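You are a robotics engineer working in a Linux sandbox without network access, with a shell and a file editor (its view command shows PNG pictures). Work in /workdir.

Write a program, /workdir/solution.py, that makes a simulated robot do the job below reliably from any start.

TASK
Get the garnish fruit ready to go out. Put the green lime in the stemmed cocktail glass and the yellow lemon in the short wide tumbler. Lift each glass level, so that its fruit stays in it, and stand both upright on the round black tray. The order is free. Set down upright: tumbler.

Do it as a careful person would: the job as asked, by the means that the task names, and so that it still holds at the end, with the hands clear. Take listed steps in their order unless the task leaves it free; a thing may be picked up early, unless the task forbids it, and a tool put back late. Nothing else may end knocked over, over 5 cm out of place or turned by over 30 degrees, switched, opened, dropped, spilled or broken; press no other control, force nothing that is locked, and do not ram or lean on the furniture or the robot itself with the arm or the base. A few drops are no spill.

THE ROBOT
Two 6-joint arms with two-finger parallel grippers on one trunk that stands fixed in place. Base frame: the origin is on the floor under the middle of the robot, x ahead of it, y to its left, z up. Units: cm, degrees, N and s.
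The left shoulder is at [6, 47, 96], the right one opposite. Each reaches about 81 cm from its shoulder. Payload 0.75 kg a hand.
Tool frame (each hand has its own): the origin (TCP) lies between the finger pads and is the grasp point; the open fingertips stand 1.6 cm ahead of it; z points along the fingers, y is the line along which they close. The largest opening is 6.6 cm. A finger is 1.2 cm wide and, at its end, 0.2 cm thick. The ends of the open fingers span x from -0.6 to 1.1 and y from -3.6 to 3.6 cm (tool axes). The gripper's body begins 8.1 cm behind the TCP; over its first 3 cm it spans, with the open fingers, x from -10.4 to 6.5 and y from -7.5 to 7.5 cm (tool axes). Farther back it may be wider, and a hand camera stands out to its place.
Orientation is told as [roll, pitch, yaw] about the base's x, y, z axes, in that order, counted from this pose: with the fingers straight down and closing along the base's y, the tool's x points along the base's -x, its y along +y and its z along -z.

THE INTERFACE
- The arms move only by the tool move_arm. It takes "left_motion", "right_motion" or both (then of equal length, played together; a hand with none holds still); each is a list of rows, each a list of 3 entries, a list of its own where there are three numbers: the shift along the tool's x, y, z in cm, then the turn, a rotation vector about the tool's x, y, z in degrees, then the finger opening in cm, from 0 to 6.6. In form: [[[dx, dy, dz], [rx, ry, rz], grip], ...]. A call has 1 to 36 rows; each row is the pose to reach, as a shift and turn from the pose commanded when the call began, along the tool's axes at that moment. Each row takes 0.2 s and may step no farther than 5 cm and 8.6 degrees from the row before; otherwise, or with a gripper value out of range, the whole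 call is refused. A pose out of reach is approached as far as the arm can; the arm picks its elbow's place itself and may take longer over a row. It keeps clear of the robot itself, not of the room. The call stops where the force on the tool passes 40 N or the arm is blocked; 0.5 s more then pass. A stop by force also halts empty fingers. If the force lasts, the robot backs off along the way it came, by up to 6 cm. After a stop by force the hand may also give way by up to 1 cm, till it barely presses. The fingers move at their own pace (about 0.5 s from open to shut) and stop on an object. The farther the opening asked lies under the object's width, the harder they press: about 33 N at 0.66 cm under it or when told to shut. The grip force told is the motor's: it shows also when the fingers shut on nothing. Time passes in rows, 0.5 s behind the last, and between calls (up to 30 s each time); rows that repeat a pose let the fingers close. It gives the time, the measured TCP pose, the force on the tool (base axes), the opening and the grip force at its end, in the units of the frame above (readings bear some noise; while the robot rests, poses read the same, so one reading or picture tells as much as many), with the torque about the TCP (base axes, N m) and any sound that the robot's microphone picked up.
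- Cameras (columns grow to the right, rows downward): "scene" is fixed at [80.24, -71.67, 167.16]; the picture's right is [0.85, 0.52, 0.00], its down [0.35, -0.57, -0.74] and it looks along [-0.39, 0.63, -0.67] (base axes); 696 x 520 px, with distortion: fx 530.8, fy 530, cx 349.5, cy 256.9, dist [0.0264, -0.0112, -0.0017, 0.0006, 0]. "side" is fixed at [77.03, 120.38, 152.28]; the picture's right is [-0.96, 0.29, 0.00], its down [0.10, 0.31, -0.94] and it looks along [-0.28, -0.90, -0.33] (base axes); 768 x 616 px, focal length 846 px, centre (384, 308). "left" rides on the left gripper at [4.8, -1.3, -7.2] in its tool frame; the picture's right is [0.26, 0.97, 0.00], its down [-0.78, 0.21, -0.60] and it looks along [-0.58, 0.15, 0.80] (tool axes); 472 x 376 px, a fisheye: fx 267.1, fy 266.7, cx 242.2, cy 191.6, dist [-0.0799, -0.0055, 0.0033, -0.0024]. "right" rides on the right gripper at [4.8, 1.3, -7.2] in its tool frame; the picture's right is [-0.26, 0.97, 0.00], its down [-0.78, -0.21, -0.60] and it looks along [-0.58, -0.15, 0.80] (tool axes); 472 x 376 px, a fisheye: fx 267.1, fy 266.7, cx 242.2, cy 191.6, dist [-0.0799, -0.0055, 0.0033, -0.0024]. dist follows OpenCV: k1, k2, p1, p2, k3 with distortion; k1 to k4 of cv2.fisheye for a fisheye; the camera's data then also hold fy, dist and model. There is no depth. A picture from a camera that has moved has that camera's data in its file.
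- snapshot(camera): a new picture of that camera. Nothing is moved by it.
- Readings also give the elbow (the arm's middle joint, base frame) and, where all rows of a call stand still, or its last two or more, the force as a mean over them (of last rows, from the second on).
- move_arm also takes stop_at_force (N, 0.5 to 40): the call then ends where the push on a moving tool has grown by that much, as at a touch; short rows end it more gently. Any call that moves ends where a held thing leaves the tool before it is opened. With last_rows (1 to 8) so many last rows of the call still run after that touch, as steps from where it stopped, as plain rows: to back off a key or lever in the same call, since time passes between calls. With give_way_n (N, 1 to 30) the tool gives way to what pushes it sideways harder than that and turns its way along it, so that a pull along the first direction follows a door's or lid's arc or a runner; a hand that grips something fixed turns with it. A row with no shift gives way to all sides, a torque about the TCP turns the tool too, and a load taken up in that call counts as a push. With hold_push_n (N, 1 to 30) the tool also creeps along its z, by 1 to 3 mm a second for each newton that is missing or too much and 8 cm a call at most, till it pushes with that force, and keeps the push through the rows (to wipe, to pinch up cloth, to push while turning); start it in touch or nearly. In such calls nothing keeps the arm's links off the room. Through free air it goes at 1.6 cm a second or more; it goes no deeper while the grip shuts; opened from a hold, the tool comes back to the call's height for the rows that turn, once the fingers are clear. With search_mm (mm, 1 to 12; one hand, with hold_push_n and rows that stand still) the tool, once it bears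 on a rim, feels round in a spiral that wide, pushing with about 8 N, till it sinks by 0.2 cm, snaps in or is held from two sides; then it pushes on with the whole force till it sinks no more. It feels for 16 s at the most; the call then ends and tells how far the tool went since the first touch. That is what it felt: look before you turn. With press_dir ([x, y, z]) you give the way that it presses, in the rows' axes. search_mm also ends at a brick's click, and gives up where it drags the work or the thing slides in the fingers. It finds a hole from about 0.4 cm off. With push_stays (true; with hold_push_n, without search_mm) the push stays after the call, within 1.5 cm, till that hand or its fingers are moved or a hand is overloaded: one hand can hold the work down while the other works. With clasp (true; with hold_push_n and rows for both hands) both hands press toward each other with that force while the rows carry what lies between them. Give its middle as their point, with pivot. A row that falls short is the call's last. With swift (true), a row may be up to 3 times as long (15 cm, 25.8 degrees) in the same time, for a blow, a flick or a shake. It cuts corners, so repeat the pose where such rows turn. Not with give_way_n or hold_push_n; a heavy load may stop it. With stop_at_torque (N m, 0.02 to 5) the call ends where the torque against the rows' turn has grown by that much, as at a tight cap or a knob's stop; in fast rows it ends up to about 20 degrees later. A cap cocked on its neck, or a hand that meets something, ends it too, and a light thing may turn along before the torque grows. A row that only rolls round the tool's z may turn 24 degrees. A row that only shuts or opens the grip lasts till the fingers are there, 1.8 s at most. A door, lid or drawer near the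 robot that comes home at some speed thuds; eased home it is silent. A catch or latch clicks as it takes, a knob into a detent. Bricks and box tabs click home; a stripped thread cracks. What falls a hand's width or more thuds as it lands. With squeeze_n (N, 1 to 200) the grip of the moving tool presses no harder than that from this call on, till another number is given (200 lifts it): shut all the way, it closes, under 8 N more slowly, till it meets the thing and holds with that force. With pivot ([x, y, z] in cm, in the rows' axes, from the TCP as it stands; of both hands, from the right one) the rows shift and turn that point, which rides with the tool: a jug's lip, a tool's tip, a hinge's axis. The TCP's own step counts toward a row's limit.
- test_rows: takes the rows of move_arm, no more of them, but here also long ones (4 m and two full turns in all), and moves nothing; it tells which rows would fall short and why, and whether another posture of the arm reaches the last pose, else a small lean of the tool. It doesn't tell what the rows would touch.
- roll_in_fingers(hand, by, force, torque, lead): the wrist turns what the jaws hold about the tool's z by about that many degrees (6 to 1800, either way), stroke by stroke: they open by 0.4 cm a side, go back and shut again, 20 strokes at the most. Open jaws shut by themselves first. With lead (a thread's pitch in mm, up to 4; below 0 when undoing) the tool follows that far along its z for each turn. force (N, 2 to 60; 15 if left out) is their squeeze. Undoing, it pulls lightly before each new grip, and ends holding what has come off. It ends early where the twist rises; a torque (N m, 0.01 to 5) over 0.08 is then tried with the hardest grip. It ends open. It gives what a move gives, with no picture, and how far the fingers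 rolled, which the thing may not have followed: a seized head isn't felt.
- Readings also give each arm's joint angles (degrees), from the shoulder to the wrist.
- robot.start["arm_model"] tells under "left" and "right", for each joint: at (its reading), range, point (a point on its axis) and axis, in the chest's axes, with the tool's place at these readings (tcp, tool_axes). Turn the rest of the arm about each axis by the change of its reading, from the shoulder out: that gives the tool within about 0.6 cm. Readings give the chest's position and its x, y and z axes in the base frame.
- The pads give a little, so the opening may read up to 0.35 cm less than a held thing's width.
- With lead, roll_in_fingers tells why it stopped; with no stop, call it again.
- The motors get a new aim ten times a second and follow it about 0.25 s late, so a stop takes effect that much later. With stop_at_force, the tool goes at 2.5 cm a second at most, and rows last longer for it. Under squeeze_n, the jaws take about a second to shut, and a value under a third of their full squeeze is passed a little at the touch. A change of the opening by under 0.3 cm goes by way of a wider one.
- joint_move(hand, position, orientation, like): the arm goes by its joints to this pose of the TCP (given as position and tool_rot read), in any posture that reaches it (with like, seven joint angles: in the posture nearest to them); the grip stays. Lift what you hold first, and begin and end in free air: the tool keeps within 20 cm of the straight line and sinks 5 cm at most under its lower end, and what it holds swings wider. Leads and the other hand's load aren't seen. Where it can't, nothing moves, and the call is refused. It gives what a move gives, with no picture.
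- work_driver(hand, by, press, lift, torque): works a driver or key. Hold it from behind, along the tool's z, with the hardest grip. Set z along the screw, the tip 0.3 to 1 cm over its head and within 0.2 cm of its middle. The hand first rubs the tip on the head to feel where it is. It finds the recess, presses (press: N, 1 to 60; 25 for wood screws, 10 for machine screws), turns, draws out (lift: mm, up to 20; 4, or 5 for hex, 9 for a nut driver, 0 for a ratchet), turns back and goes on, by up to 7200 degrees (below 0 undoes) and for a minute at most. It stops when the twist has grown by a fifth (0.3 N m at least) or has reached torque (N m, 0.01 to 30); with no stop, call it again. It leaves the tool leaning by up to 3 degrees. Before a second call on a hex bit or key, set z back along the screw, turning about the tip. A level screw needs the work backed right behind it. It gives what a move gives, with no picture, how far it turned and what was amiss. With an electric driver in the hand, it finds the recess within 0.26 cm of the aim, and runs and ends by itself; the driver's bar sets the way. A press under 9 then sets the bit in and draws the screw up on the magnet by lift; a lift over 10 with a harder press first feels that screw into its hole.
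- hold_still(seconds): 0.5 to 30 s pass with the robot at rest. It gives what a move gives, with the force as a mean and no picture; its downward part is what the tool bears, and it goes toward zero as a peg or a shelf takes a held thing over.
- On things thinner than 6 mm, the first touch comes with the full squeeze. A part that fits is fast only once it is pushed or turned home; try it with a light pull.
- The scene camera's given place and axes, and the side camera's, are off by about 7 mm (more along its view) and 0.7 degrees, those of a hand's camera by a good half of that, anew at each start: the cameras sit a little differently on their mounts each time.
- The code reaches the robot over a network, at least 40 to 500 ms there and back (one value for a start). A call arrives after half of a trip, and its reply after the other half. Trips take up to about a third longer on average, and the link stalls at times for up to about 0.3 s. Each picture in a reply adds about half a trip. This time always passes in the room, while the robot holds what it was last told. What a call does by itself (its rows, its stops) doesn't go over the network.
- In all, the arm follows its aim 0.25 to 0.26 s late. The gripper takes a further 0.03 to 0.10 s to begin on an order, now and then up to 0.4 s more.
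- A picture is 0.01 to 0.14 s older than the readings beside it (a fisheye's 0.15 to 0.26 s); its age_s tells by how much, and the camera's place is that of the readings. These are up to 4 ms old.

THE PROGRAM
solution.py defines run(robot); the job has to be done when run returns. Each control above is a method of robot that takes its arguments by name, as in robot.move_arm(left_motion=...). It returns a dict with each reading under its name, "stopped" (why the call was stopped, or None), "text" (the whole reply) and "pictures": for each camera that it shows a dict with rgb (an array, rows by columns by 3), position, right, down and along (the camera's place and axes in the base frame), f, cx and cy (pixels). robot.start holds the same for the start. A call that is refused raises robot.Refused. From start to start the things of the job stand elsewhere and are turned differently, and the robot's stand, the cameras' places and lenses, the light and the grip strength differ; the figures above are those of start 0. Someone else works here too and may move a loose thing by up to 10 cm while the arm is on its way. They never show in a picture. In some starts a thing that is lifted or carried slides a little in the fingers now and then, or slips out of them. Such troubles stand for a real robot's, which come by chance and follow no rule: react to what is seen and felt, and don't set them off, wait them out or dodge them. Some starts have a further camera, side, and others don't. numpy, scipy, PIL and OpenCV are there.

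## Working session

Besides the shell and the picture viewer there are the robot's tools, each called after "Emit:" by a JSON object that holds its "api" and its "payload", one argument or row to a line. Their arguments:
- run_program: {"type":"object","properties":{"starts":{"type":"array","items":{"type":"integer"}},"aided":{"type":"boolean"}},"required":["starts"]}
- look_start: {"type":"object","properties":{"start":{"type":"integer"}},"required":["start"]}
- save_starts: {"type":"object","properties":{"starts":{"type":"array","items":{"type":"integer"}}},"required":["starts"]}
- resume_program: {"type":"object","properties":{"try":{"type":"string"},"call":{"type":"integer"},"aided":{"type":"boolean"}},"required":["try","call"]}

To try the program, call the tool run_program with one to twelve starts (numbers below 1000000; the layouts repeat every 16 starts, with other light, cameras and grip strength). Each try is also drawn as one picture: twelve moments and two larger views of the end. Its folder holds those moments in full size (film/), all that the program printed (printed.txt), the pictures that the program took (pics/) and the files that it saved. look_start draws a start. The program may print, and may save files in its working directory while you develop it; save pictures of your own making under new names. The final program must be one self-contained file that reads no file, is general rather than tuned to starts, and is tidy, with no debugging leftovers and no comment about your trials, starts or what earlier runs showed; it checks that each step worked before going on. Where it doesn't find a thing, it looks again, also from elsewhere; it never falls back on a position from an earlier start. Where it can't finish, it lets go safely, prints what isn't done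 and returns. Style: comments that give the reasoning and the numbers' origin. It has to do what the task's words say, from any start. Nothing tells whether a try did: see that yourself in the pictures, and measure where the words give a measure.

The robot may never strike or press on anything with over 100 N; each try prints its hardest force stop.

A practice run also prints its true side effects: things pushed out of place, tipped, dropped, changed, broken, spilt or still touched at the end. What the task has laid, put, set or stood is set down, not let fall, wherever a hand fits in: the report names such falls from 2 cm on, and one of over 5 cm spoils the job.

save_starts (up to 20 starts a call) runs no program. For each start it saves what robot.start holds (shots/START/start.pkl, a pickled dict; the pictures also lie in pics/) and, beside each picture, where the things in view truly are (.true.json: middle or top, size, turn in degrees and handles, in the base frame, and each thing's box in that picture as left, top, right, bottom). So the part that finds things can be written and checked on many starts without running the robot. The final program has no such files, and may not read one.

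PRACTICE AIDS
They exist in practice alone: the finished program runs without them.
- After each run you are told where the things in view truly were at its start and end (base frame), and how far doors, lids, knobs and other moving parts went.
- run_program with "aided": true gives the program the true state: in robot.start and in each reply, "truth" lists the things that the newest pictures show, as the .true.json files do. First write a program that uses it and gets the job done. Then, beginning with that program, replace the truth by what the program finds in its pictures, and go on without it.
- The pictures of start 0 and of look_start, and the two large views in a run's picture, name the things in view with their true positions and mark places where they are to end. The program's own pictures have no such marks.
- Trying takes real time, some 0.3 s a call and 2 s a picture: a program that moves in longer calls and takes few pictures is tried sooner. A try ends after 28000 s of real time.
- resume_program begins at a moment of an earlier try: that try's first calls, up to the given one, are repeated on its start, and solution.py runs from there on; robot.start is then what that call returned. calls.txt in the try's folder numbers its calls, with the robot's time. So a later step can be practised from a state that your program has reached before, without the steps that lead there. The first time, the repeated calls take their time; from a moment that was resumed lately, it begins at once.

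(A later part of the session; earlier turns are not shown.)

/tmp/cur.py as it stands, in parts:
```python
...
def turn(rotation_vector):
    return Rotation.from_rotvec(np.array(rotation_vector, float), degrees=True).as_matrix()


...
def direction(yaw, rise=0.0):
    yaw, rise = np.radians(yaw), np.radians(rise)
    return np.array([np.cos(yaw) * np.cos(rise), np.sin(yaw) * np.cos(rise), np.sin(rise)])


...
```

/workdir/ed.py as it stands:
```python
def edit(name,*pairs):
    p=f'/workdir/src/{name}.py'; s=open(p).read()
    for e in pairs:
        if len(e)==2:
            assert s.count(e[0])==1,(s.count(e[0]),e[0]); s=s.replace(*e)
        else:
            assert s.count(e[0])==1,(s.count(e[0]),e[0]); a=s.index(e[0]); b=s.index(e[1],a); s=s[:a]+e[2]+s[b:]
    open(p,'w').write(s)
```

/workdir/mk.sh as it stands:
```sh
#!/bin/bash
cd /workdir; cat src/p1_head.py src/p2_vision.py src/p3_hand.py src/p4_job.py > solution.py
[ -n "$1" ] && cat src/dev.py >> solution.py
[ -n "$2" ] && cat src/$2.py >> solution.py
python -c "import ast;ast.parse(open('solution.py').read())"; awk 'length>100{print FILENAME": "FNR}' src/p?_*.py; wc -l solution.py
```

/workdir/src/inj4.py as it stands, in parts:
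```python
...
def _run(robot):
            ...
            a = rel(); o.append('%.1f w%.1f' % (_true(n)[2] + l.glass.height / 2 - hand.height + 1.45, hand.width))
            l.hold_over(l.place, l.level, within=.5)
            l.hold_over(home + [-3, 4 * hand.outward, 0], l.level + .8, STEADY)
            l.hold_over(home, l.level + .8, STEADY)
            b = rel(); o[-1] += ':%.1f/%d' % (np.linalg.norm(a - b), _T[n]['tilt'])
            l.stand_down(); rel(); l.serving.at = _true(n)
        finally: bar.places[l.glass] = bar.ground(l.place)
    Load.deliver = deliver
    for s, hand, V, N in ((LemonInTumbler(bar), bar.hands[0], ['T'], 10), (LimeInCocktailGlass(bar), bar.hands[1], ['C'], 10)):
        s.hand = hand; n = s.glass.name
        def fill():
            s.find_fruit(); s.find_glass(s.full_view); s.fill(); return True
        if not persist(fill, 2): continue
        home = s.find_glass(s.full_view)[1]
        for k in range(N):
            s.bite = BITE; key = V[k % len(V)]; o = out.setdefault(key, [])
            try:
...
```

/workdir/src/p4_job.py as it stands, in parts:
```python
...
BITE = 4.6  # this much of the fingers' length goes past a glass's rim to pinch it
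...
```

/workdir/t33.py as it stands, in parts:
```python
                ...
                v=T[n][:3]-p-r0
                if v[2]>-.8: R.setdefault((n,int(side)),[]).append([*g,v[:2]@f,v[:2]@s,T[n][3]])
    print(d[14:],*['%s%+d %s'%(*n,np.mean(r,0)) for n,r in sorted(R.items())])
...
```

Emit:
{"api": "run_program", "payload": {
  "starts": [5,2001,2000,106],
  "aided": true
}}

```text
start 5: the program ran to its end; ended at 1081 s after 744 calls; force stops 0; side effects: none; picture: runs/039_start5/film.png
truly, at the start (base frame, cm): lime middle [46.5, -37.4, 92.3], turned 6.0 degrees; cocktail glass middle [58.0, -34.9, 97.0], turned -58.0 degrees; lemon middle [52.5, 33.9, 92.8], turned 69.0 degrees; tumbler middle [66.2, 35.1, 94.7], turned 10.0 degrees; round tray middle [51.3, 1.0, 91.2], turned -26.0 degrees; plastic cup middle [50.0, 66.0, 94.4], turned -90.0 degrees; sponge middle [47.0, -66.0, 91.6]; plastic cup middle [46.0, 76.0, 94.4], turned 60.0 degrees; plastic cup middle [61.0, 66.0, 94.4], turned 10.0 degrees; plastic cup middle [57.0, 75.0, 94.4], turned -40.0 degrees
truly, at the end (base frame, cm): lime middle [58.0, -34.4, 101.6], turned -139.0 degrees; cocktail glass middle [57.8, -34.5, 97.0], turned -62.0 degrees; lemon middle [66.1, 34.3, 94.9], turned -159.0 degrees; tumbler middle [66.1, 34.3, 94.7], turned 24.0 degrees; round tray middle [51.3, 1.0, 91.2], turned -26.0 degrees; sponge middle [47.0, -66.0, 91.6]; plastic cup middle [50.0, 66.0, 94.4], turned -90.0 degrees; plastic cup middle [46.0, 76.0, 94.4], turned 60.0 degrees; plastic cup middle [61.0, 66.0, 94.4], turned 10.0 degrees; plastic cup middle [57.0, 75.0, 94.4], turned -40.0 degrees
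truly, parts that move: lane two send button slides from 0 (shut) to 2 (open) mm: -0 at the start, -0 to 1.8 on the way, -0 at the end; lane three send button slides from 0 (shut) to 2 (open) mm: -0 at the start, -0 to -0 on the way, -0 at the end; lane five send button slides from 0 (shut) to 2 (open) mm: -0 at the start, -0 to -0 on the way, -0 at the end; lane four send button slides from 0 (shut) to 2 (open) mm: -0 at the start, -0 to -0 on the way, -0 at the end; lane one send button slides from 0 (shut) to 2 (open) mm: -0 at the start, -0 to -0 on the way, -0 at the end; shaker lid turns from 0 (shut) to 100 (open) degrees: 100 at the start, 100 to 100 on the way, 100 at the end; lane two cup carrier slides from 0 (shut) to 480 (open) mm: 478.3 at the start, 200.6 to 478.3 on the way, 200.6 at the end; lane six send button slides from 0 (shut) to 2 (open) mm: -0 at the start, -0 to -0 on the way, -0 at the end
1081s T 2.7 w0.6:0.3/2 3.0 w0.7:0.3/1 3.0 w0.7:3.1/9 BLOCK BLOCK 3.1 w0.7:3.2/12 2.9 w0.8:0.4/3 3.3 w0.6:0.3/1 2.9 w0.7:0.2/2 3.1 w0.7:0.3/2
1081s C 3.2 w0.6:0.3/3 3.3 w0.7:0.4/5 3.2 w0.7:0.2/2 3.4 w0.7:0.5/6 3.2 w0.6:0.1/2 3.2 w0.6:0.4/5 3.3 w0.7:0.4/2 3.4 w0.6:0.4/4 3.1 w0.6:0.3/3 3.4 w0.6:1.0/4

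start 2001: the program ran to its end; ended at 954 s after 821 calls; force stops 0; side effects: none; picture: runs/039_start2001/film.png
truly, at the start (base frame, cm): lime middle [46.0, -32.0, 92.3], turned -112.0 degrees; cocktail glass middle [56.9, -26.2, 97.0], turned -164.0 degrees; lemon middle [37.4, 28.9, 92.8], turned -125.0 degrees; tumbler middle [62.1, 28.0, 94.6], turned -86.0 degrees; round tray middle [48.2, 3.6, 91.2], turned -87.0 degrees; sponge middle [42.0, -61.0, 91.6]; plastic cup middle [45.0, 71.0, 94.4], turned -90.0 degrees; plastic cup middle [56.0, 71.0, 94.4], turned 10.0 degrees; plastic cup middle [41.0, 81.0, 94.4], turned 60.0 degrees
truly, at the end (base frame, cm): lime middle [56.5, -26.2, 101.6], turned 43.0 degrees; cocktail glass middle [56.2, -25.8, 97.0], turned -156.0 degrees; lemon middle [61.9, 28.5, 94.9], turned -108.0 degrees; tumbler middle [62.2, 28.0, 94.6], turned -68.0 degrees; round tray middle [48.2, 3.6, 91.2], turned -87.0 degrees; sponge middle [42.0, -61.0, 91.6]; plastic cup middle [45.0, 71.0, 94.4], turned -90.0 degrees; plastic cup middle [56.0, 71.0, 94.4], turned 10.0 degrees; plastic cup middle [41.0, 81.0, 94.4], turned 60.0 degrees
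truly, parts that move: lane two send button slides from 0 (shut) to 2 (open) mm: -0 at the start, -0 to -0 on the way, -0 at the end; lane three send button slides from 0 (shut) to 2 (open) mm: -0 at the start, -0 to -0 on the way, -0 at the end; lane five send button slides from 0 (shut) to 2 (open) mm: -0 at the start, -0 to -0 on the way, -0 at the end; lane four send button slides from 0 (shut) to 2 (open) mm: -0 at the start, -0 to -0 on the way, -0 at the end; lane one send button slides from 0 (shut) to 2 (open) mm: -0 at the start, -0 to -0 on the way, -0 at the end; lane six send button slides from 0 (shut) to 2 (open) mm: -0 at the start, -0 to -0 on the way, -0 at the end
954s T 3.0 w0.6:0.1/1 3.3 w0.7:0.0/2 3.2 w0.7:0.1/1 3.2 w0.7:0.2/2 3.3 w0.7:0.1/1 3.5 w0.7:0.2/3 3.1 w0.7:2.0/2 3.2 w0.7:0.5/5 2.6 w0.5:2.4/4 2.7 w0.5:0.1/1
954s C 3.7 w0.7:0.3/4 3.6 w0.7:0.3/3 3.6 w0.6:1.0/2 3.7 w0.7:1.2/6 3.7 w0.6:0.3/3 3.6 w0.6:0.1/2 3.5 w0.6:0.2/2 3.5 w0.6:0.5/4 3.7 w0.6:0.2/3 3.6 w0.6:0.5/5

start 2000: the program ran to its end; ended at 915 s after 727 calls; force stops 0; side effects: none; picture: runs/039_start2000/film.png
truly, at the start (base frame, cm): lime middle [48.1, -21.9, 92.3], turned 10.0 degrees; cocktail glass middle [64.2, -32.6, 97.0], turned 32.0 degrees; lemon middle [53.8, 31.3, 92.8], turned -168.0 degrees; tumbler middle [66.7, 25.4, 94.6], turned 123.0 degrees; round tray middle [56.0, 0.0, 91.3], turned -90.0 degrees; plastic cup middle [50.0, 66.0, 94.4], turned -90.0 degrees; sponge middle [47.0, -66.0, 91.6]; plastic cup middle [46.0, 76.0, 94.4], turned 60.0 degrees; plastic cup middle [61.0, 66.0, 94.4], turned 10.0 degrees; plastic cup middle [57.0, 75.0, 94.4], turned -40.0 degrees
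truly, at the end (base frame, cm): lime middle [63.2, -32.1, 101.6], turned 25.0 degrees; cocktail glass middle [63.1, -31.7, 97.0], turned 43.0 degrees; lemon middle [69.6, 24.2, 94.2], turned 112.0 degrees; tumbler middle [69.6, 24.2, 94.6], turned 72.0 degrees; round tray middle [56.0, 0.0, 91.3], turned -90.0 degrees; sponge middle [47.0, -66.0, 91.6]; plastic cup middle [50.0, 66.0, 94.4], turned -90.0 degrees; plastic cup middle [46.0, 76.0, 94.4], turned 60.0 degrees; plastic cup middle [61.0, 66.0, 94.4], turned 10.0 degrees; plastic cup middle [57.0, 75.0, 94.4], turned -40.0 degrees
truly, parts that move: lane two send button slides from 0 (shut) to 2 (open) mm: -0 at the start, -0 to -0 on the way, -0 at the end; lane three send button slides from 0 (shut) to 2 (open) mm: -0 at the start, -0 to -0 on the way, -0 at the end; lane five send button slides from 0 (shut) to 2 (open) mm: -0 at the start, -0 to -0 on the way, -0 at the end; lane four send button slides from 0 (shut) to 2 (open) mm: -0 at the start, -0 to -0 on the way, -0 at the end; lane one send button slides from 0 (shut) to 2 (open) mm: -0 at the start, -0 to -0 on the way, -0 at the end; lane six send button slides from 0 (shut) to 2 (open) mm: -0 at the start, -0 to -0 on the way, -0 at the end
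915s T 2.0 w0.9:0.3/2 1.7 w0.8 OUT 2.0 w0.9:1.2/9 1.6 w1.0:2.1/17 1.8 w1.0:1.8/11 1.5 w1.0:0.8/5 1.8 w0.9:1.3/10 1.7 w1.0:1.2/8 1.7 w0.8:1.0/7 1.3 w0.8 OUT
915s C 3.1 w0.7:0.5/6MOVED0.8 3.3 w0.8:0.4/6 BLOCK 3.0 w0.7:0.3/4 3.0 w0.6:0.3/4 3.2 w0.7:0.2/3 3.1 w0.8:0.4/5 3.0 w0.7:0.6/6MOVED0.8 3.2 w0.8:0.3/5 3.1 w0.7:0.5/5

start 106: the program ran to its end; ended at 926 s after 750 calls; force stops 0; side effects: none; picture: runs/039_start106/film.png
truly, at the start (base frame, cm): lime middle [45.0, -27.3, 92.3], turned 132.0 degrees; cocktail glass middle [60.8, -35.6, 97.0], turned 58.0 degrees; lemon middle [44.9, 24.4, 92.8], turned 109.0 degrees; tumbler middle [61.5, 26.7, 94.6], turned -158.0 degrees; round tray middle [56.0, 0.0, 91.3], turned -90.0 degrees; sponge middle [47.0, -66.0, 91.6]; plastic cup middle [50.0, 66.0, 94.4], turned -90.0 degrees; plastic cup middle [46.0, 76.0, 94.4], turned 60.0 degrees; plastic cup middle [61.0, 66.0, 94.4], turned 10.0 degrees; plastic cup middle [57.0, 75.0, 94.4], turned -40.0 degrees
truly, at the end (base frame, cm): lime middle [60.2, -34.7, 101.4], turned 155.0 degrees; cocktail glass middle [60.1, -34.6, 97.0], turned 60.0 degrees; lemon middle [61.7, 26.9, 94.2], turned 144.0 degrees; tumbler middle [61.7, 26.9, 94.6], turned -153.0 degrees; round tray middle [56.0, 0.0, 91.3], turned -90.0 degrees; sponge middle [47.0, -66.0, 91.6]; plastic cup middle [50.0, 66.0, 94.4], turned -90.0 degrees; plastic cup middle [46.0, 76.0, 94.4], turned 60.0 degrees; plastic cup middle [61.0, 66.0, 94.4], turned 10.0 degrees; plastic cup middle [57.0, 75.0, 94.4], turned -40.0 degrees
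truly, parts that move: lane two send button slides from 0 (shut) to 2 (open) mm: -0 at the start, -0 to -0 on the way, -0 at the end; lane three send button slides from 0 (shut) to 2 (open) mm: -0 at the start, -0 to -0 on the way, -0 at the end; lane five send button slides from 0 (shut) to 2 (open) mm: -0 at the start, -0 to -0 on the way, -0 at the end; lane four send button slides from 0 (shut) to 2 (open) mm: -0 at the start, -0 to -0 on the way, -0 at the end; lane one send button slides from 0 (shut) to 2 (open) mm: -0 at the start, -0 to -0 on the way, -0 at the end; lane six send button slides from 0 (shut) to 2 (open) mm: -0 at the start, -0 to -0 on the way, -0 at the end
926s T 2.9 w0.6 OUT 3.0 w0.7:0.2/0 3.1 w0.7:0.1/1 3.1 w0.7:0.6/3 3.2 w0.7:0.3/2 3.1 w0.7:0.5/3 3.0 w0.7:0.1/1 3.0 w0.7:0.3/1 BLOCK 3.1 w0.7:0.2/0
926s C 3.2 w0.6:0.4/5 3.1 w0.6:1.2/5 3.5 w0.8:0.6/7 3.1 w0.7:0.8/8 3.0 w0.7:1.8/12MOVED1.4 3.0 w0.6:0.3/3 3.1 w0.7:1.3/5 3.4 w0.7:0.7/7 3.2 w0.7:0.6/7 3.2 w0.7:0.7/5
```

```bash
cd /workdir && for r in 039_start5 038_start5 038_start2005; do n=$(grep -n "serve grip" runs/$r/log.txt | head -1 | cut -d: -f1); sed -n "$((n-17)),$((n+1))p" runs/$r/log.txt | sed 's/lemo\[[^]]*\]//; s/ q \[[^]]*\]//' | cut -c1-150; echo; done
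```

```text
 57  98.1 l find_glass  7 [ 57.8  37.9 110.4] e [-0.  -0.   0.4] F8 w 6.22  
 58  99.3 l find_glass  2 [ 57.7  37.9 109.9] e [-0.1 -0.   0.3] F24 w 6.22  
 59  99.3    P22 hand tumbler 0.44(+0.18) err [ 0.4   0.75 -0.15]
 60 101.8 l close_in/find_glass  5 [ 59.4  37.5 105.3] e [-0.2 -0.1  0.1] F19 w 6.22  
 61 101.8    P23 hand tumbler 0.43(+0.18) err [ 0.35  0.83 -0.33]
 62 104.7 l serve/close_in  6 [ 66.1  39.6 105. ] e [-0.  -0.1  0.1] F17 w 2.62  
 63 106.6 l serve/close_in  5 [ 66.   39.8 102. ] e [-0.1  0.1  0.2] F8 w 2.36  
 64 106.6    P24 hand tumbler 0.48(+0.18) err [ 1.37  0.13 -0.38]
 65 109.0 l serve  5 [67.1 39.4 99.6] e [-0.1  0.2  0.1] F6 w 2.36  
 66 111.4 l serve open 3 [67.  39.4 99.4] e [-0.2  0.2 -0.1] F7 w 1.44  
 67 112.6 l serve  2 [67.2 39.4 99.1] e [-0.2  0.2 -0. ] F5 w 1.04  
 68 114.0 l serve  2 [67.3 39.3 98.6] e [-0.2  0.2 -0.2] F16 w 1.04  
 69 115.2 l serve  2 [67.6 39.2 98.5] e [-0.1  0.1  0.1] F21 w 1.04  
 70 116.5 l serve  2 [67.9 39.1 98.3] e [0.  0.  0.2] F14 w 1.04  
 71 117.7 l serve  2 [68.  39.1 98.2] e [-0.   0.1  0.4] F12 w 1.04 tumb[66.4, 35.0, 94.7, 1] 
 72 119.0 l serve  2 [68.1 39.1 98. ] e [-0.   0.1  0.7] F18 w 1.04  
 73 120.2 l serve  2 [68.1 39.1 98.1] e [0.1 0.1 0.4] F24 w 1.04  
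 74 122.2 l serve grip 5 [68.1 39.1 98.2] e [0.1 0.  0.4] F20 w 0.56  tumb[67.0, 34.7, 94.8, 3] 
 75 122.2    P25 hand lemon err [ 0.52  0.74 -0.63] yaw -61 rise 61/85 mis 0.028

 58  99.5 l find_glass  2 [ 57.7  38.  109.9] e [-0.1  0.1  0.3] F24 w 6.2  
 59  99.5    P22 hand tumbler 0.39(+0.18) err [ 0.51  0.75 -0.24]
 60 102.0 l close_in/find_glass  5 [ 59.6  37.4 105.2] e [-0.2 -0.2  0. ] F20 w 6.2  
 61 102.0    P23 hand tumbler 0.43(+0.18) err [ 0.22  0.8  -0.36]
 62 104.9 l serve/close_in  6 [ 66.   39.6 104.9] e [-0.  -0.1  0.1] F8 w 2.58  
 63 106.9 l serve/close_in  5 [ 65.9  39.6 101.8] e [-0.1 -0.1  0. ] F8 w 2.38  
 64 106.9    P24 hand tumbler 0.43(+0.18) err [1.16 0.41 0.18]
 65 109.3 l serve  5 [67.  39.5 99.7] e [-0.2  0.2  0.1] F19 w 2.38  
 66 111.8 l serve open 3 [67.2 39.4 99.8] e [-0.1  0.1  0.1] F15 w 0.98  
 67 113.0 l serve  2 [67.3 39.4 99.4] e [-0.1  0.1  0.1] F15 w 0.98  
 68 114.3 l serve  2 [67.5 39.3 99. ] e [-0.1  0.1  0.1] F18 w 1.0  
 69 115.5 l serve  2 [67.7 39.3 98.9] e [-0.   0.1  0.3] F20 w 1.0  
 70 116.7 l serve  2 [67.9 39.3 98.8] e [0.  0.2 0.6] F19 w 1.0  tumb[66.4, 35.0, 94.7, 0] 
 71 117.9 l serve  2 [68.1 39.2 98.2] e [0.  0.1 0.4] F18 w 1.0  
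 72 119.1 l serve  2 [68.2 39.2 98.2] e [-0.   0.2  0.7] F20 w 0.98 tumb[66.6, 35.1, 94.7, 1] 
 73 120.3 l serve  2 [68.4 39.2 98.2] e [0.1 0.2 1. ] F20 w 0.98  
 74 121.5 l serve  2 [68.4 39.2 98.2] e [0.2 0.2 0.7] F11 w 0.98  
 75 123.5 l serve grip 5 [68.4 39.2 98.2] e [0.2 0.2 0.7] F23 w 0.52  tumb[67.3, 34.8, 94.8, 4] 
 76 123.5    P25 hand lemon err [ 0.57  0.69 -0.6 ] yaw -48 rise 53/89 mis 0.022

 57  91.7 l find_glass  7 [ 58.7  37.9 110.2] e [0.1 0.  0.2] F23 w 6.16  
 58  92.9 l find_glass  2 [ 58.6  37.9 109. ] e [-0.   0.  -0.2] F25 w 6.16  
 59  92.9    P22 hand tumbler 0.45(+0.18) err [ 0.56  0.6  -0.43]
 60  95.2 l close_in/find_glass  5 [ 60.5  37.4 105.3] e [-0.   0.1  0.2] F20 w 6.16  
 61  95.2    P23 hand tumbler 0.48(+0.18) err [ 0.44  0.72 -0.5 ]
 62  97.4 l serve/close_in  5 [ 66.1  39.5 105.1] e [-0.  -0.1  0.3] F23 w 3.46  
 63  99.2 l serve/close_in  5 [ 66.1  39.6 101.9] e [-0.1  0.   0.2] F6 w 2.39  
 64  99.2    P24 hand tumbler 0.52(+0.18) err [ 0.43  0.63 -0.33]
 65 101.4 l serve  5 [67.1 39.5 99.6] e [-0.1  0.2  0.2] F18 w 2.39  
 66 103.7 l serve open 3 [67.3 39.4 99.7] e [0.1 0.1 0.2] F6 w 1.03  
 67 104.8 l serve  2 [67.4 39.4 99.6] e [0.  0.1 0.5] F8 w 1.03  
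 68 105.9 l serve  2 [67.5 39.3 99.3] e [0.  0.1 0.5] F9 w 1.03  
 69 107.1 l serve  2 [67.6 39.2 98.7] e [-0.   0.1  0.3] F18 w 1.03  
 70 108.2 l serve  2 [67.8 39.1 98.4] e [0.  0.  0.4] F14 w 1.03  
 71 109.3 l serve  2 [67.9 39.1 98.1] e [-0.1  0.   0.4] F19 w 1.03  
 72 110.4 l serve  2 [68.1 39.1 97.9] e [-0.1  0.1  0.6] F17 w 1.03  
 73 111.6 l serve  2 [68.3 39.  97.9] e [0.1 0.1 0.9] F20 w 1.03  tumb[66.6, 35.0, 94.7, 0] 
 74 113.5 l serve grip 5 [68.4 39.1 97.8] e [0.1 0.1 0.8] F14 w 0.72  tumb[66.8, 34.9, 94.8, 3] 
 75 113.5    P25 hand lemon err [ 0.53  0.72 -0.72] yaw -58 rise 62/85 mis 0.032
```

```bash
cd /workdir && ./mk.sh dev
```

```text
1544 solution.py
```

Emit:
{"api": "run_program", "payload": {
  "starts": [5,2000,7,12,14,9],
  "aided": true
}}

```text
start 5: the program ran to its end; ended at 324 s after 222 calls; force stops 0; side effects: none; picture: runs/040_start5/film.png
truly, at the start (base frame, cm): lime middle [46.5, -37.4, 92.3], turned 6.0 degrees; cocktail glass middle [58.0, -34.9, 97.0], turned -58.0 degrees; lemon middle [52.5, 33.9, 92.8], turned 69.0 degrees; tumbler middle [66.2, 35.1, 94.7], turned 10.0 degrees; round tray middle [51.3, 1.0, 91.2], turned -26.0 degrees; plastic cup middle [50.0, 66.0, 94.4], turned -90.0 degrees; sponge middle [47.0, -66.0, 91.6]; plastic cup middle [46.0, 76.0, 94.4], turned 60.0 degrees; plastic cup middle [61.0, 66.0, 94.4], turned 10.0 degrees; plastic cup middle [57.0, 75.0, 94.4], turned -40.0 degrees
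truly, at the end (base frame, cm): lime middle [49.6, -6.1, 102.2], turned -126.0 degrees; cocktail glass middle [49.1, -6.8, 97.4], turned -25.0 degrees; lemon middle [47.8, 7.5, 95.5], turned -132.0 degrees; tumbler middle [47.5, 7.4, 95.0], turned -22.0 degrees; round tray middle [51.3, 1.0, 91.2], turned -26.0 degrees; sponge middle [47.0, -66.0, 91.6]; plastic cup middle [50.0, 66.0, 94.4], turned -90.0 degrees; plastic cup middle [46.0, 76.0, 94.4], turned 60.0 degrees; plastic cup middle [61.0, 66.0, 94.4], turned 10.0 degrees; plastic cup middle [57.0, 75.0, 94.4], turned -40.0 degrees
truly, parts that move: lane two send button slides from 0 (shut) to 2 (open) mm: -0 at the start, -0 to -0 on the way, -0 at the end; lane three send button slides from 0 (shut) to 2 (open) mm: -0 at the start, -0 to -0 on the way, -0 at the end; lane five send button slides from 0 (shut) to 2 (open) mm: -0 at the start, -0 to -0 on the way, -0 at the end; lane four send button slides from 0 (shut) to 2 (open) mm: -0 at the start, -0 to -0 on the way, -0 at the end; lane one send button slides from 0 (shut) to 2 (open) mm: -0 at the start, -0 to -0 on the way, -0 at the end; shaker lid turns from 0 (shut) to 100 (open) degrees: 100 at the start, 100 to 100 on the way, 100 at the end; lane six send button slides from 0 (shut) to 2 (open) mm: -0 at the start, -0 to -0 on the way, -0 at the end
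322s Done: the tumbler stands on the tray with the lemon in it.
322s Done: the cocktail glass stands on the tray with the lime in it.

start 2000: the program ran to its end; ended at 255 s after 196 calls; force stops 0; side effects: none; picture: runs/040_start2000/film.png
truly, at the start (base frame, cm): lime middle [48.1, -21.9, 92.3], turned 10.0 degrees; cocktail glass middle [64.2, -32.6, 97.0], turned 32.0 degrees; lemon middle [53.8, 31.3, 92.8], turned -168.0 degrees; tumbler middle [66.7, 25.4, 94.6], turned 123.0 degrees; round tray middle [56.0, 0.0, 91.3], turned -90.0 degrees; plastic cup middle [50.0, 66.0, 94.4], turned -90.0 degrees; sponge middle [47.0, -66.0, 91.6]; plastic cup middle [46.0, 76.0, 94.4], turned 60.0 degrees; plastic cup middle [61.0, 66.0, 94.4], turned 10.0 degrees; plastic cup middle [57.0, 75.0, 94.4], turned -40.0 degrees
truly, at the end (base frame, cm): lime middle [54.4, -9.8, 102.2], turned -137.0 degrees; cocktail glass middle [54.1, -10.6, 97.4], turned 59.0 degrees; lemon middle [52.7, 7.0, 94.9], turned 178.0 degrees; tumbler middle [52.7, 7.1, 95.0], turned 116.0 degrees; round tray middle [56.0, 0.0, 91.3], turned -90.0 degrees; sponge middle [47.0, -66.0, 91.6]; plastic cup middle [50.0, 66.0, 94.4], turned -90.0 degrees; plastic cup middle [46.0, 76.0, 94.4], turned 60.0 degrees; plastic cup middle [61.0, 66.0, 94.4], turned 10.0 degrees; plastic cup middle [57.0, 75.0, 94.4], turned -40.0 degrees
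truly, parts that move: lane two send button slides from 0 (shut) to 2 (open) mm: -0 at the start, -0 to -0 on the way, -0 at the end; lane three send button slides from 0 (shut) to 2 (open) mm: -0 at the start, -0 to -0 on the way, -0 at the end; lane five send button slides from 0 (shut) to 2 (open) mm: -0 at the start, -0 to -0 on the way, -0 at the end; lane four send button slides from 0 (shut) to 2 (open) mm: -0 at the start, -0 to -0 on the way, -0 at the end; lane one send button slides from 0 (shut) to 2 (open) mm: -0 at the start, -0 to -0 on the way, -0 at the end; lane six send button slides from 0 (shut) to 2 (open) mm: -0 at the start, -0 to -0 on the way, -0 at the end
253s Done: the tumbler stands on the tray with the lemon in it.
253s Done: the cocktail glass stands on the tray with the lime in it.

start 7: the program ran to its end; ended at 260 s after 206 calls; force stops 0; side effects: none; picture: runs/040_start7/film.png
truly, at the start (base frame, cm): lime middle [37.3, -31.1, 92.3], turned 150.0 degrees; cocktail glass middle [54.3, -28.0, 97.0], turned 112.0 degrees; lemon middle [37.3, 36.3, 92.8], turned 27.0 degrees; tumbler middle [57.9, 37.3, 94.6], turned 24.0 degrees; round tray middle [51.0, 5.0, 91.3], turned -90.0 degrees; sponge middle [42.0, -61.0, 91.6]; plastic cup middle [45.0, 71.0, 94.4], turned -90.0 degrees; plastic cup middle [56.0, 71.0, 94.4], turned 10.0 degrees; plastic cup middle [41.0, 81.0, 94.4], turned 60.0 degrees
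truly, at the end (base frame, cm): lime middle [48.5, -1.3, 102.2], turned -124.0 degrees; cocktail glass middle [47.9, -1.3, 97.4], turned 159.0 degrees; lemon middle [47.8, 12.6, 95.4], turned 150.0 degrees; tumbler middle [47.6, 12.4, 95.0], turned -13.0 degrees; round tray middle [51.0, 5.0, 91.3], turned -90.0 degrees; sponge middle [42.0, -61.0, 91.6]; plastic cup middle [45.0, 71.0, 94.4], turned -90.0 degrees; plastic cup middle [56.0, 71.0, 94.4], turned 10.0 degrees; plastic cup middle [41.0, 81.0, 94.4], turned 60.0 degrees
truly, parts that move: lane two send button slides from 0 (shut) to 2 (open) mm: -0 at the start, -0 to -0 on the way, -0 at the end; lane three send button slides from 0 (shut) to 2 (open) mm: -0 at the start, -0 to -0 on the way, -0 at the end; lane five send button slides from 0 (shut) to 2 (open) mm: -0 at the start, -0 to -0 on the way, -0 at the end; lane four send button slides from 0 (shut) to 2 (open) mm: -0 at the start, -0 to -0 on the way, -0 at the end; lane one send button slides from 0 (shut) to 2 (open) mm: -0 at the start, -0 to -0 on the way, -0 at the end; lane six send button slides from 0 (shut) to 2 (open) mm: -0 at the start, -0 to -0 on the way, -0 at the end
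258s Done: the tumbler stands on the tray with the lemon in it.
258s Done: the cocktail glass stands on the tray with the lime in it.

start 12: the program ran to its end; ended at 260 s after 206 calls; force stops 0; side effects: none; picture: runs/040_start12/film.png
truly, at the start (base frame, cm): lime middle [33.3, -18.3, 92.3], turned 75.0 degrees; cocktail glass middle [49.5, -31.7, 97.0], turned 61.0 degrees; lemon middle [28.2, 39.7, 92.8], turned 66.0 degrees; tumbler middle [50.7, 31.3, 94.6], turned 142.0 degrees; round tray middle [41.0, 5.0, 91.3], turned -90.0 degrees; sponge middle [32.0, -61.0, 91.6]; plastic cup middle [35.0, 71.0, 94.4], turned -90.0 degrees; plastic cup middle [46.0, 71.0, 94.4], turned 10.0 degrees; lane two send button middle [57.1, 40.2, 90.2], slid to -0.0 (shut 0.0, open 0.2); plastic cup middle [31.0, 81.0, 94.4], turned 60.0 degrees; lane six send button middle [61.3, -52.7, 90.2], slid to -0.0 (shut 0.0, open 0.2); plastic cup middle [42.0, 80.0, 94.4], turned -40.0 degrees; lane five send button middle [57.9, -29.4, 90.2], slid to -0.0 (shut 0.0, open 0.2); coaster middle [35.0, -82.0, 91.5], turned -76.0 degrees; lane one send button middle [60.0, 63.7, 90.2], slid to -0.0 (shut 0.0, open 0.2); coaster middle [35.0, -82.0, 90.9], turned -83.0 degrees
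truly, at the end (base frame, cm): lime middle [38.4, -3.8, 102.0], turned 50.0 degrees; cocktail glass middle [38.2, -3.7, 97.4], turned 95.0 degrees; lemon middle [36.8, 12.1, 94.7], turned 118.0 degrees; tumbler middle [36.8, 12.0, 95.0], turned 109.0 degrees; round tray middle [41.0, 5.0, 91.3], turned -90.0 degrees; sponge middle [32.0, -61.0, 91.6]; plastic cup middle [35.0, 71.0, 94.4], turned -90.0 degrees; plastic cup middle [46.0, 71.0, 94.4], turned 10.0 degrees; lane two send button middle [57.1, 40.2, 90.2], slid to -0.0 (shut 0.0, open 0.2); plastic cup middle [31.0, 81.0, 94.4], turned 60.0 degrees; lane six send button middle [61.3, -52.7, 90.2], slid to -0.0 (shut 0.0, open 0.2); plastic cup middle [42.0, 80.0, 94.4], turned -40.0 degrees; lane five send button middle [57.9, -29.4, 90.2], slid to -0.0 (shut 0.0, open 0.2); coaster middle [35.0, -82.0, 91.5], turned -76.0 degrees; coaster middle [35.0, -82.0, 90.9], turned -83.0 degrees; lane one send button middle [60.0, 63.7, 90.2], slid to -0.0 (shut 0.0, open 0.2)
truly, parts that move: lane two send button slides from 0 (shut) to 2 (open) mm: -0 at the start, -0 to -0 on the way, -0 at the end; lane six send button slides from 0 (shut) to 2 (open) mm: -0 at the start, -0 to -0 on the way, -0 at the end; lane five send button slides from 0 (shut) to 2 (open) mm: -0 at the start, -0 to -0 on the way, -0 at the end; lane one send button slides from 0 (shut) to 2 (open) mm: -0 at the start, -0 to -0 on the way, -0 at the end; lane three send button slides from 0 (shut) to 2 (open) mm: -0 at the start, -0 to -0 on the way, -0 at the end; lane four send button slides from 0 (shut) to 2 (open) mm: -0 at the start, -0 to -0 on the way, -0 at the end
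259s Done: the tumbler stands on the tray with the lemon in it.
259s Done: the cocktail glass stands on the tray with the lime in it.

start 14: the program ran to its end; ended at 269 s after 204 calls; force stops 0; side effects: none; picture: runs/040_start14/film.png
truly, at the start (base frame, cm): lime middle [37.8, -32.2, 92.3], turned 0.0 degrees; cocktail glass middle [56.0, -31.7, 97.0], turned 159.0 degrees; lemon middle [39.1, 22.8, 92.8], turned -115.0 degrees; tumbler middle [51.6, 20.8, 94.6], turned 176.0 degrees; round tray middle [46.0, -5.0, 91.3], turned -90.0 degrees; plastic cup middle [40.0, 61.0, 94.4], turned -90.0 degrees; plastic cup middle [36.0, 71.0, 94.4], turned 60.0 degrees; plastic cup middle [51.0, 61.0, 94.4], turned 10.0 degrees; sponge middle [37.0, -71.0, 91.6]; plastic cup middle [47.0, 70.0, 94.4], turned -40.0 degrees; lane five send button middle [62.9, -39.4, 90.2], slid to -0.0 (shut 0.0, open 0.2); tall glass middle [40.0, 84.0, 97.5], turned -90.0 degrees; lane one send button middle [65.0, 53.7, 90.2], slid to -0.0 (shut 0.0, open 0.2); lane two send button middle [62.1, 30.2, 90.2], slid to -0.0 (shut 0.0, open 0.2)
truly, at the end (base frame, cm): lime middle [42.3, -12.1, 102.1], turned -144.0 degrees; cocktail glass middle [42.2, -12.7, 97.4], turned -174.0 degrees; lemon middle [42.4, 3.7, 95.7], turned -53.0 degrees; tumbler middle [43.0, 3.2, 95.0], turned 164.0 degrees; round tray middle [46.0, -5.0, 91.3], turned -90.0 degrees; plastic cup middle [40.0, 61.0, 94.4], turned -90.0 degrees; plastic cup middle [36.0, 71.0, 94.4], turned 60.0 degrees; plastic cup middle [51.0, 61.0, 94.4], turned 10.0 degrees; sponge middle [37.0, -71.0, 91.6]; plastic cup middle [47.0, 70.0, 94.4], turned -40.0 degrees; lane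 five send button middle [62.9, -39.4, 90.2], slid to -0.0 (shut 0.0, open 0.2); tall glass middle [40.0, 84.0, 97.5], turned -90.0 degrees; lane one send button middle [65.0, 53.7, 90.2], slid to -0.0 (shut 0.0, open 0.2); lane two send button middle [62.1, 30.2, 90.2], slid to -0.0 (shut 0.0, open 0.2)
truly, parts that move: lane five send button slides from 0 (shut) to 2 (open) mm: -0 at the start, -0 to -0 on the way, -0 at the end; lane one send button slides from 0 (shut) to 2 (open) mm: -0 at the start, -0 to -0 on the way, -0 at the end; lane two send button slides from 0 (shut) to 2 (open) mm: -0 at the start, -0 to -0 on the way, -0 at the end; lane three send button slides from 0 (shut) to 2 (open) mm: -0 at the start, -0 to -0 on the way, -0 at the end; lane four send button slides from 0 (shut) to 2 (open) mm: -0 at the start, -0 to -0 on the way, -0 at the end; lane six send button slides from 0 (shut) to 2 (open) mm: -0 at the start, -0 to -0 on the way, -0 at the end
268s Done: the tumbler stands on the tray with the lemon in it.
268s Done: the cocktail glass stands on the tray with the lime in it.

start 9: the program ran to its end; ended at 243 s after 206 calls; force stops 0; side effects: none; picture: runs/040_start9/film.png
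truly, at the start (base frame, cm): lime middle [32.5, -37.8, 92.3], turned -108.0 degrees; cocktail glass middle [45.5, -34.0, 97.0], turned 162.0 degrees; lemon middle [44.8, 25.9, 92.8], turned 82.0 degrees; tumbler middle [56.7, 27.1, 94.6], turned -89.0 degrees; round tray middle [46.0, 0.0, 91.3], turned -90.0 degrees; plastic cup middle [40.0, 66.0, 94.4], turned -90.0 degrees; sponge middle [37.0, -66.0, 91.6]; plastic cup middle [51.0, 66.0, 94.4], turned 10.0 degrees; plastic cup middle [36.0, 76.0, 94.4], turned 60.0 degrees; plastic cup middle [47.0, 75.0, 94.4], turned -40.0 degrees; lane two send button middle [62.1, 35.2, 90.2], slid to -0.0 (shut 0.0, open 0.2); lane five send button middle [62.9, -34.4, 90.2], slid to -0.0 (shut 0.0, open 0.2); lane one send button middle [65.0, 58.7, 90.2], slid to -0.0 (shut 0.0, open 0.2)
truly, at the end (base frame, cm): lime middle [42.1, -8.5, 102.1], turned -139.0 degrees; cocktail glass middle [42.4, -8.8, 97.4], turned -174.0 degrees; lemon middle [41.4, 6.2, 94.6], turned 112.0 degrees; tumbler middle [41.5, 6.3, 95.0], turned -110.0 degrees; round tray middle [46.0, 0.0, 91.3], turned -90.0 degrees; plastic cup middle [40.0, 66.0, 94.4], turned -90.0 degrees; sponge middle [37.0, -66.0, 91.6]; plastic cup middle [51.0, 66.0, 94.4], turned 10.0 degrees; plastic cup middle [36.0, 76.0, 94.4], turned 60.0 degrees; plastic cup middle [47.0, 75.0, 94.4], turned -40.0 degrees; lane two send button middle [62.1, 35.2, 90.2], slid to -0.0 (shut 0.0, open 0.2); lane five send button middle [62.9, -34.4, 90.2], slid to -0.0 (shut 0.0, open 0.2)
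truly, parts that move: lane two send button slides from 0 (shut) to 2 (open) mm: -0 at the start, -0 to -0 on the way, -0 at the end; lane five send button slides from 0 (shut) to 2 (open) mm: -0 at the start, -0 to -0 on the way, -0 at the end; lane one send button slides from 0 (shut) to 2 (open) mm: -0 at the start, -0 to -0 on the way, -0 at the end; lane three send button slides from 0 (shut) to 2 (open) mm: -0 at the start, -0 to -0 on the way, -0 at the end; lane four send button slides from 0 (shut) to 2 (open) mm: -0 at the start, -0 to -0 on the way, -0 at the end; lane six send button slides from 0 (shut) to 2 (open) mm: -0 at the start, -0 to -0 on the way, -0 at the end
242s Done: the tumbler stands on the tray with the lemon in it.
242s Done: the cocktail glass stands on the tray with the lime in it.
```

```bash
cd /workdir && python ev.py '040*' | cut -c1-400; n=$(grep -n "serve grip" runs/040_start2000/log.txt | tail -1 | cut -d: -f1); sed -n "$n,\$p" runs/040_start2000/log.txt | grep -v " P[0-9]" | sed 's/lime\[[^]]*\]//; s/ q \[[^]]*\]//' | cut -c1-130 | head -30
```

```text
040_start12 tilt 4 6 clear 1.4 1.3 high 4.1 4.0 | 37 lemo slid 1.1 | 50 insert lemo[-0.4  0.1 -4.4]
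040_start14 tilt 1 4 clear 1.8 1.6 high 4.5 4.5 | 40 lemo slid 1.0 | 55 insert lemo[ 0.   0.3 -3.7]
040_start2000 tilt 13 10 clear 1.0 1.8 high 3.6 4.5 | 51 insert lemo[-0.6 -0.7 -5. ] | 136 insert lime[ 1.1 -0.2 -1.5] | 188 serve cock[ 0.1 -1.  -0.5]
040_start5 tilt 2 3 clear 1.5 1.5 high 4.4 4.4 | 52 insert lemo[ 0.4  1.6 -4.9] | 155 insert lime[ 0.8  0.1 -0.6]
040_start7 tilt 8 9 clear 1.5 1.1 high 4.2 4.1 | 52 insert lemo[ 0.3 -0.2 -4. ] | 83 tumb slid 2.5 | 112 serve lemo[ 0.8  0.7 -0.6] | 197 serve lime[ 1.1 -0.3 -0.3]
040_start9 tilt 2 3 clear 1.5 1.3 high 4.1 4.1 | 48 insert lemo[ 0.3  0.4 -4.6]
156 217.1 r serve grip 5 [ 63.3 -37.1 102.4] e [-0.   0.1  0.3] F7 w 0.76  cock[64.0, -32.9, 97.0, 0] 
158 219.4 r cross/hold_over  7 [ 63.2 -37.2 105.7] e [-0.1  0.1 -0.6] F11 w 0.67  cock[63.9, -33.7, 99.6, 9] 
159 220.5 r cross/hold_over  2 [ 63.3 -37.2 106.8] e [-0.2  0.2 -0.2] F24 w 0.67  cock[64.0, -33.7, 100.7, 9] 
160 220.5    hang 13.2 first 12.4 true 13.0
162 222.6 r cross/hold_over  4 [ 61.9 -33.4 106.7] e [ 0.  -0.2 -0.6] F26 w 0.67  cock[62.3, -30.0, 100.6, 9] 
163 222.6    hang 13.1 first 12.4 true 13.1
165 224.7 r cross/hold_over  4 [ 60.4 -29.3 107. ] e [ 0.  -0.2 -0.7] F11 w 0.67  cock[60.5, -25.9, 100.8, 9] 
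166 224.7    hang 13.6 first 12.4 true 13.2
168 226.7 r cross/hold_over  4 [ 59.  -25.2 107.6] e [ 0.1 -0.2 -0.6] F13 w 0.67  cock[58.9, -21.8, 101.5, 9] 
169 226.7    hang 13.3 first 12.4 true 13.1
171 228.8 r cross/hold_over  4 [ 57.5 -21.2 107.5] e [ 0.  -0.3 -0.3] F24 w 0.67  cock[57.1, -17.8, 101.4, 9] 
172 228.8    hang 13.4 first 12.4 true 13.1
174 230.9 r cross/hold_over  4 [ 56.  -16.9 107.3] e [ 0.1 -0.2 -0.3] F25 w 0.67  cock[55.4, -13.6, 101.2, 9] 
175 230.9    hang 13.6 first 12.4 true 13.1
177 232.9 r cross/hold_over  4 [ 54.6 -12.7 107.3] e [ 0.1 -0.2 -0.5] F23 w 0.67  cock[53.7, -9.5, 101.2, 10] 
178 232.9    hang 13.6 first 12.4 true 13.1
180 235.0 r stand_down/hold_over  4 [ 54.4 -12.8 104.8] e [-0.  -0.2 -0.8] F26 w 0.67  cock[53.6, -9.6, 98.6, 10] 
181 236.1 r deliver/stand_down  2 [ 54.4 -12.7 104.4] e [ 0.  -0.2 -0.8] F26 w 0.67  cock[53.6, -9.6, 98.3, 10] 
182 237.1 r deliver/stand_down  2 [ 54.5 -12.7 104.2] e [ 0.  -0.1 -0.7] F26 w 0.67  cock[53.6, -9.6, 98.0, 10] 
183 238.2 r deliver/stand_down  2 [ 54.4 -12.7 104.1] e [-0.  -0.1 -0.4] F26 w 0.67  
184 239.3 r deliver/stand_down  2 [ 54.4 -12.7 104.1] e [-0.1 -0.2 -0.1] F7 w 0.67  
185 240.3 r deliver/stand_down  2 [ 54.4 -12.8 104.3] e [-0.1 -0.2 -0.2] F10 w 0.67  cock[53.5, -9.5, 98.2, 10] 
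187 242.1 r serve open 3 [ 54.5 -12.7 104.6] e [ 0.  -0.2  0.1] F9 w 1.77  cock[54.0, -9.6, 97.9, 8] 
188 245.0 r serve  11 [ 51.8 -14.2 111.6] e [ 0.1 -0.  -0.2] F7 w 1.77  cock[54.1, -10.6, 97.4, 0] 
190 248.0 r find_glass  10 [ 46.2 -13.2 112.3] e [ 0.1  0.  -0.2] F22 w 6.6  
192 253.4 r clear_hands  22 [ 30.2 -47.  115.8] e [ 0.1  0.1 -0.1] F14 w 6.6  
196 253.4 PRINT Done: the tumbler stands on the tray with the lemon in it.
196 253.4 PRINT Done: the cocktail glass stands on the tray with the lime in it.
```

```bash
cd /workdir && sed 's/if v\[2\]>-.8: R.setdefault((n,int(side)),\[\]).append(\[\*g,v\[:2\]@f,v\[:2\]@s,T\[n\]\[3\]\])/if v[2]<=-.8 and n=="cock": print(d[14:],np.array([v[:2]@f,v[:2]@s,v[2],T[n][3]]),m[7])/' t33.py | grep -v "print(d\[14:\],\*" > t34.py; python t34.py '033*' '037*' '038*' '039*' | head -40; python t33.py '039*' | sed 's/tumb.*//'
```

```text
033_start2000 [-1.3  2.  -2.  25. ] 1.45
037_start0 [ 0.1 -0.3 -1.   1. ] 0.48
037_start2000 [ 1. -0. -1.  5.] 0.44
037_start2000 [ 0.7 -0.  -1.   4. ] 0.55
037_start2001 [-1.2  2.5 -1.8 26. ] 1.54
037_start3 [-0.4 -0.3 -1.   1. ] 0.44
038_start2000 [ 0.3  1.  -1.   9. ] 0.6
039_start106 [ 0.7 -0.  -0.8  5. ] 0.44
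039_start5 [ 0.4 -0.1 -0.8  4. ] 0.46
[-0.05, -0.02, -0.11] [0.17, 0.18, 0.4] [0.2 0.4 2.1 2.4]
039_start106 cock-1 [-0.2  0.1  0.8  0.1  0.2  7.8] cock+1 [-0.   0.2  0.4 -0.   0.5  5.6] 
039_start2000 cock-1 [-0.1  0.1  0.5 -0.3  0.5  5. ] cock+1 [ 0.   0.1  0.4 -0.3  0.4  5. ] 
039_start2001 cock-1 [-0.   0.2  0.2  0.   0.2  2.8] cock+1 [-0.   0.2  0.2  0.1  0.1  4. ] 
039_start5 cock-1 [-0.1  0.2  0.2 -0.   0.4  2.6] cock+1 [-0.1  0.3  0.  -0.5  0.4  5. ] 
[-0.08, -0.03, -0.05] [0.11, 0.12, 0.15] [0.2 0.4 0.4 0.5]
```

```bash
cd /workdir && python - <<'E'
from ed import edit
edit('p2_vision',("pinch=(5.2, 5.0)","pinch=(5.2, 21)"),("pinch=(3.8, 0.9)","pinch=(3.8, 3)"),
("and their lean for each cm of depth.","and the lean of the wall below."))
edit('p4_job',("leaning = turn(-lean * deepest * side * direction(yaw))","leaning = turn(-lean * self.bite / BITE * side * direction(yaw))  # steeper near the rim"))
E
sed "s/(LemonInTumbler(bar), bar.hands\[0\], \['T'\], 10), //; s/\['C'\], 10))/['C'], 16),)/" src/inj4.py > src/inj5.py; ./mk.sh dev inj5
```

```text
1578 solution.py
```

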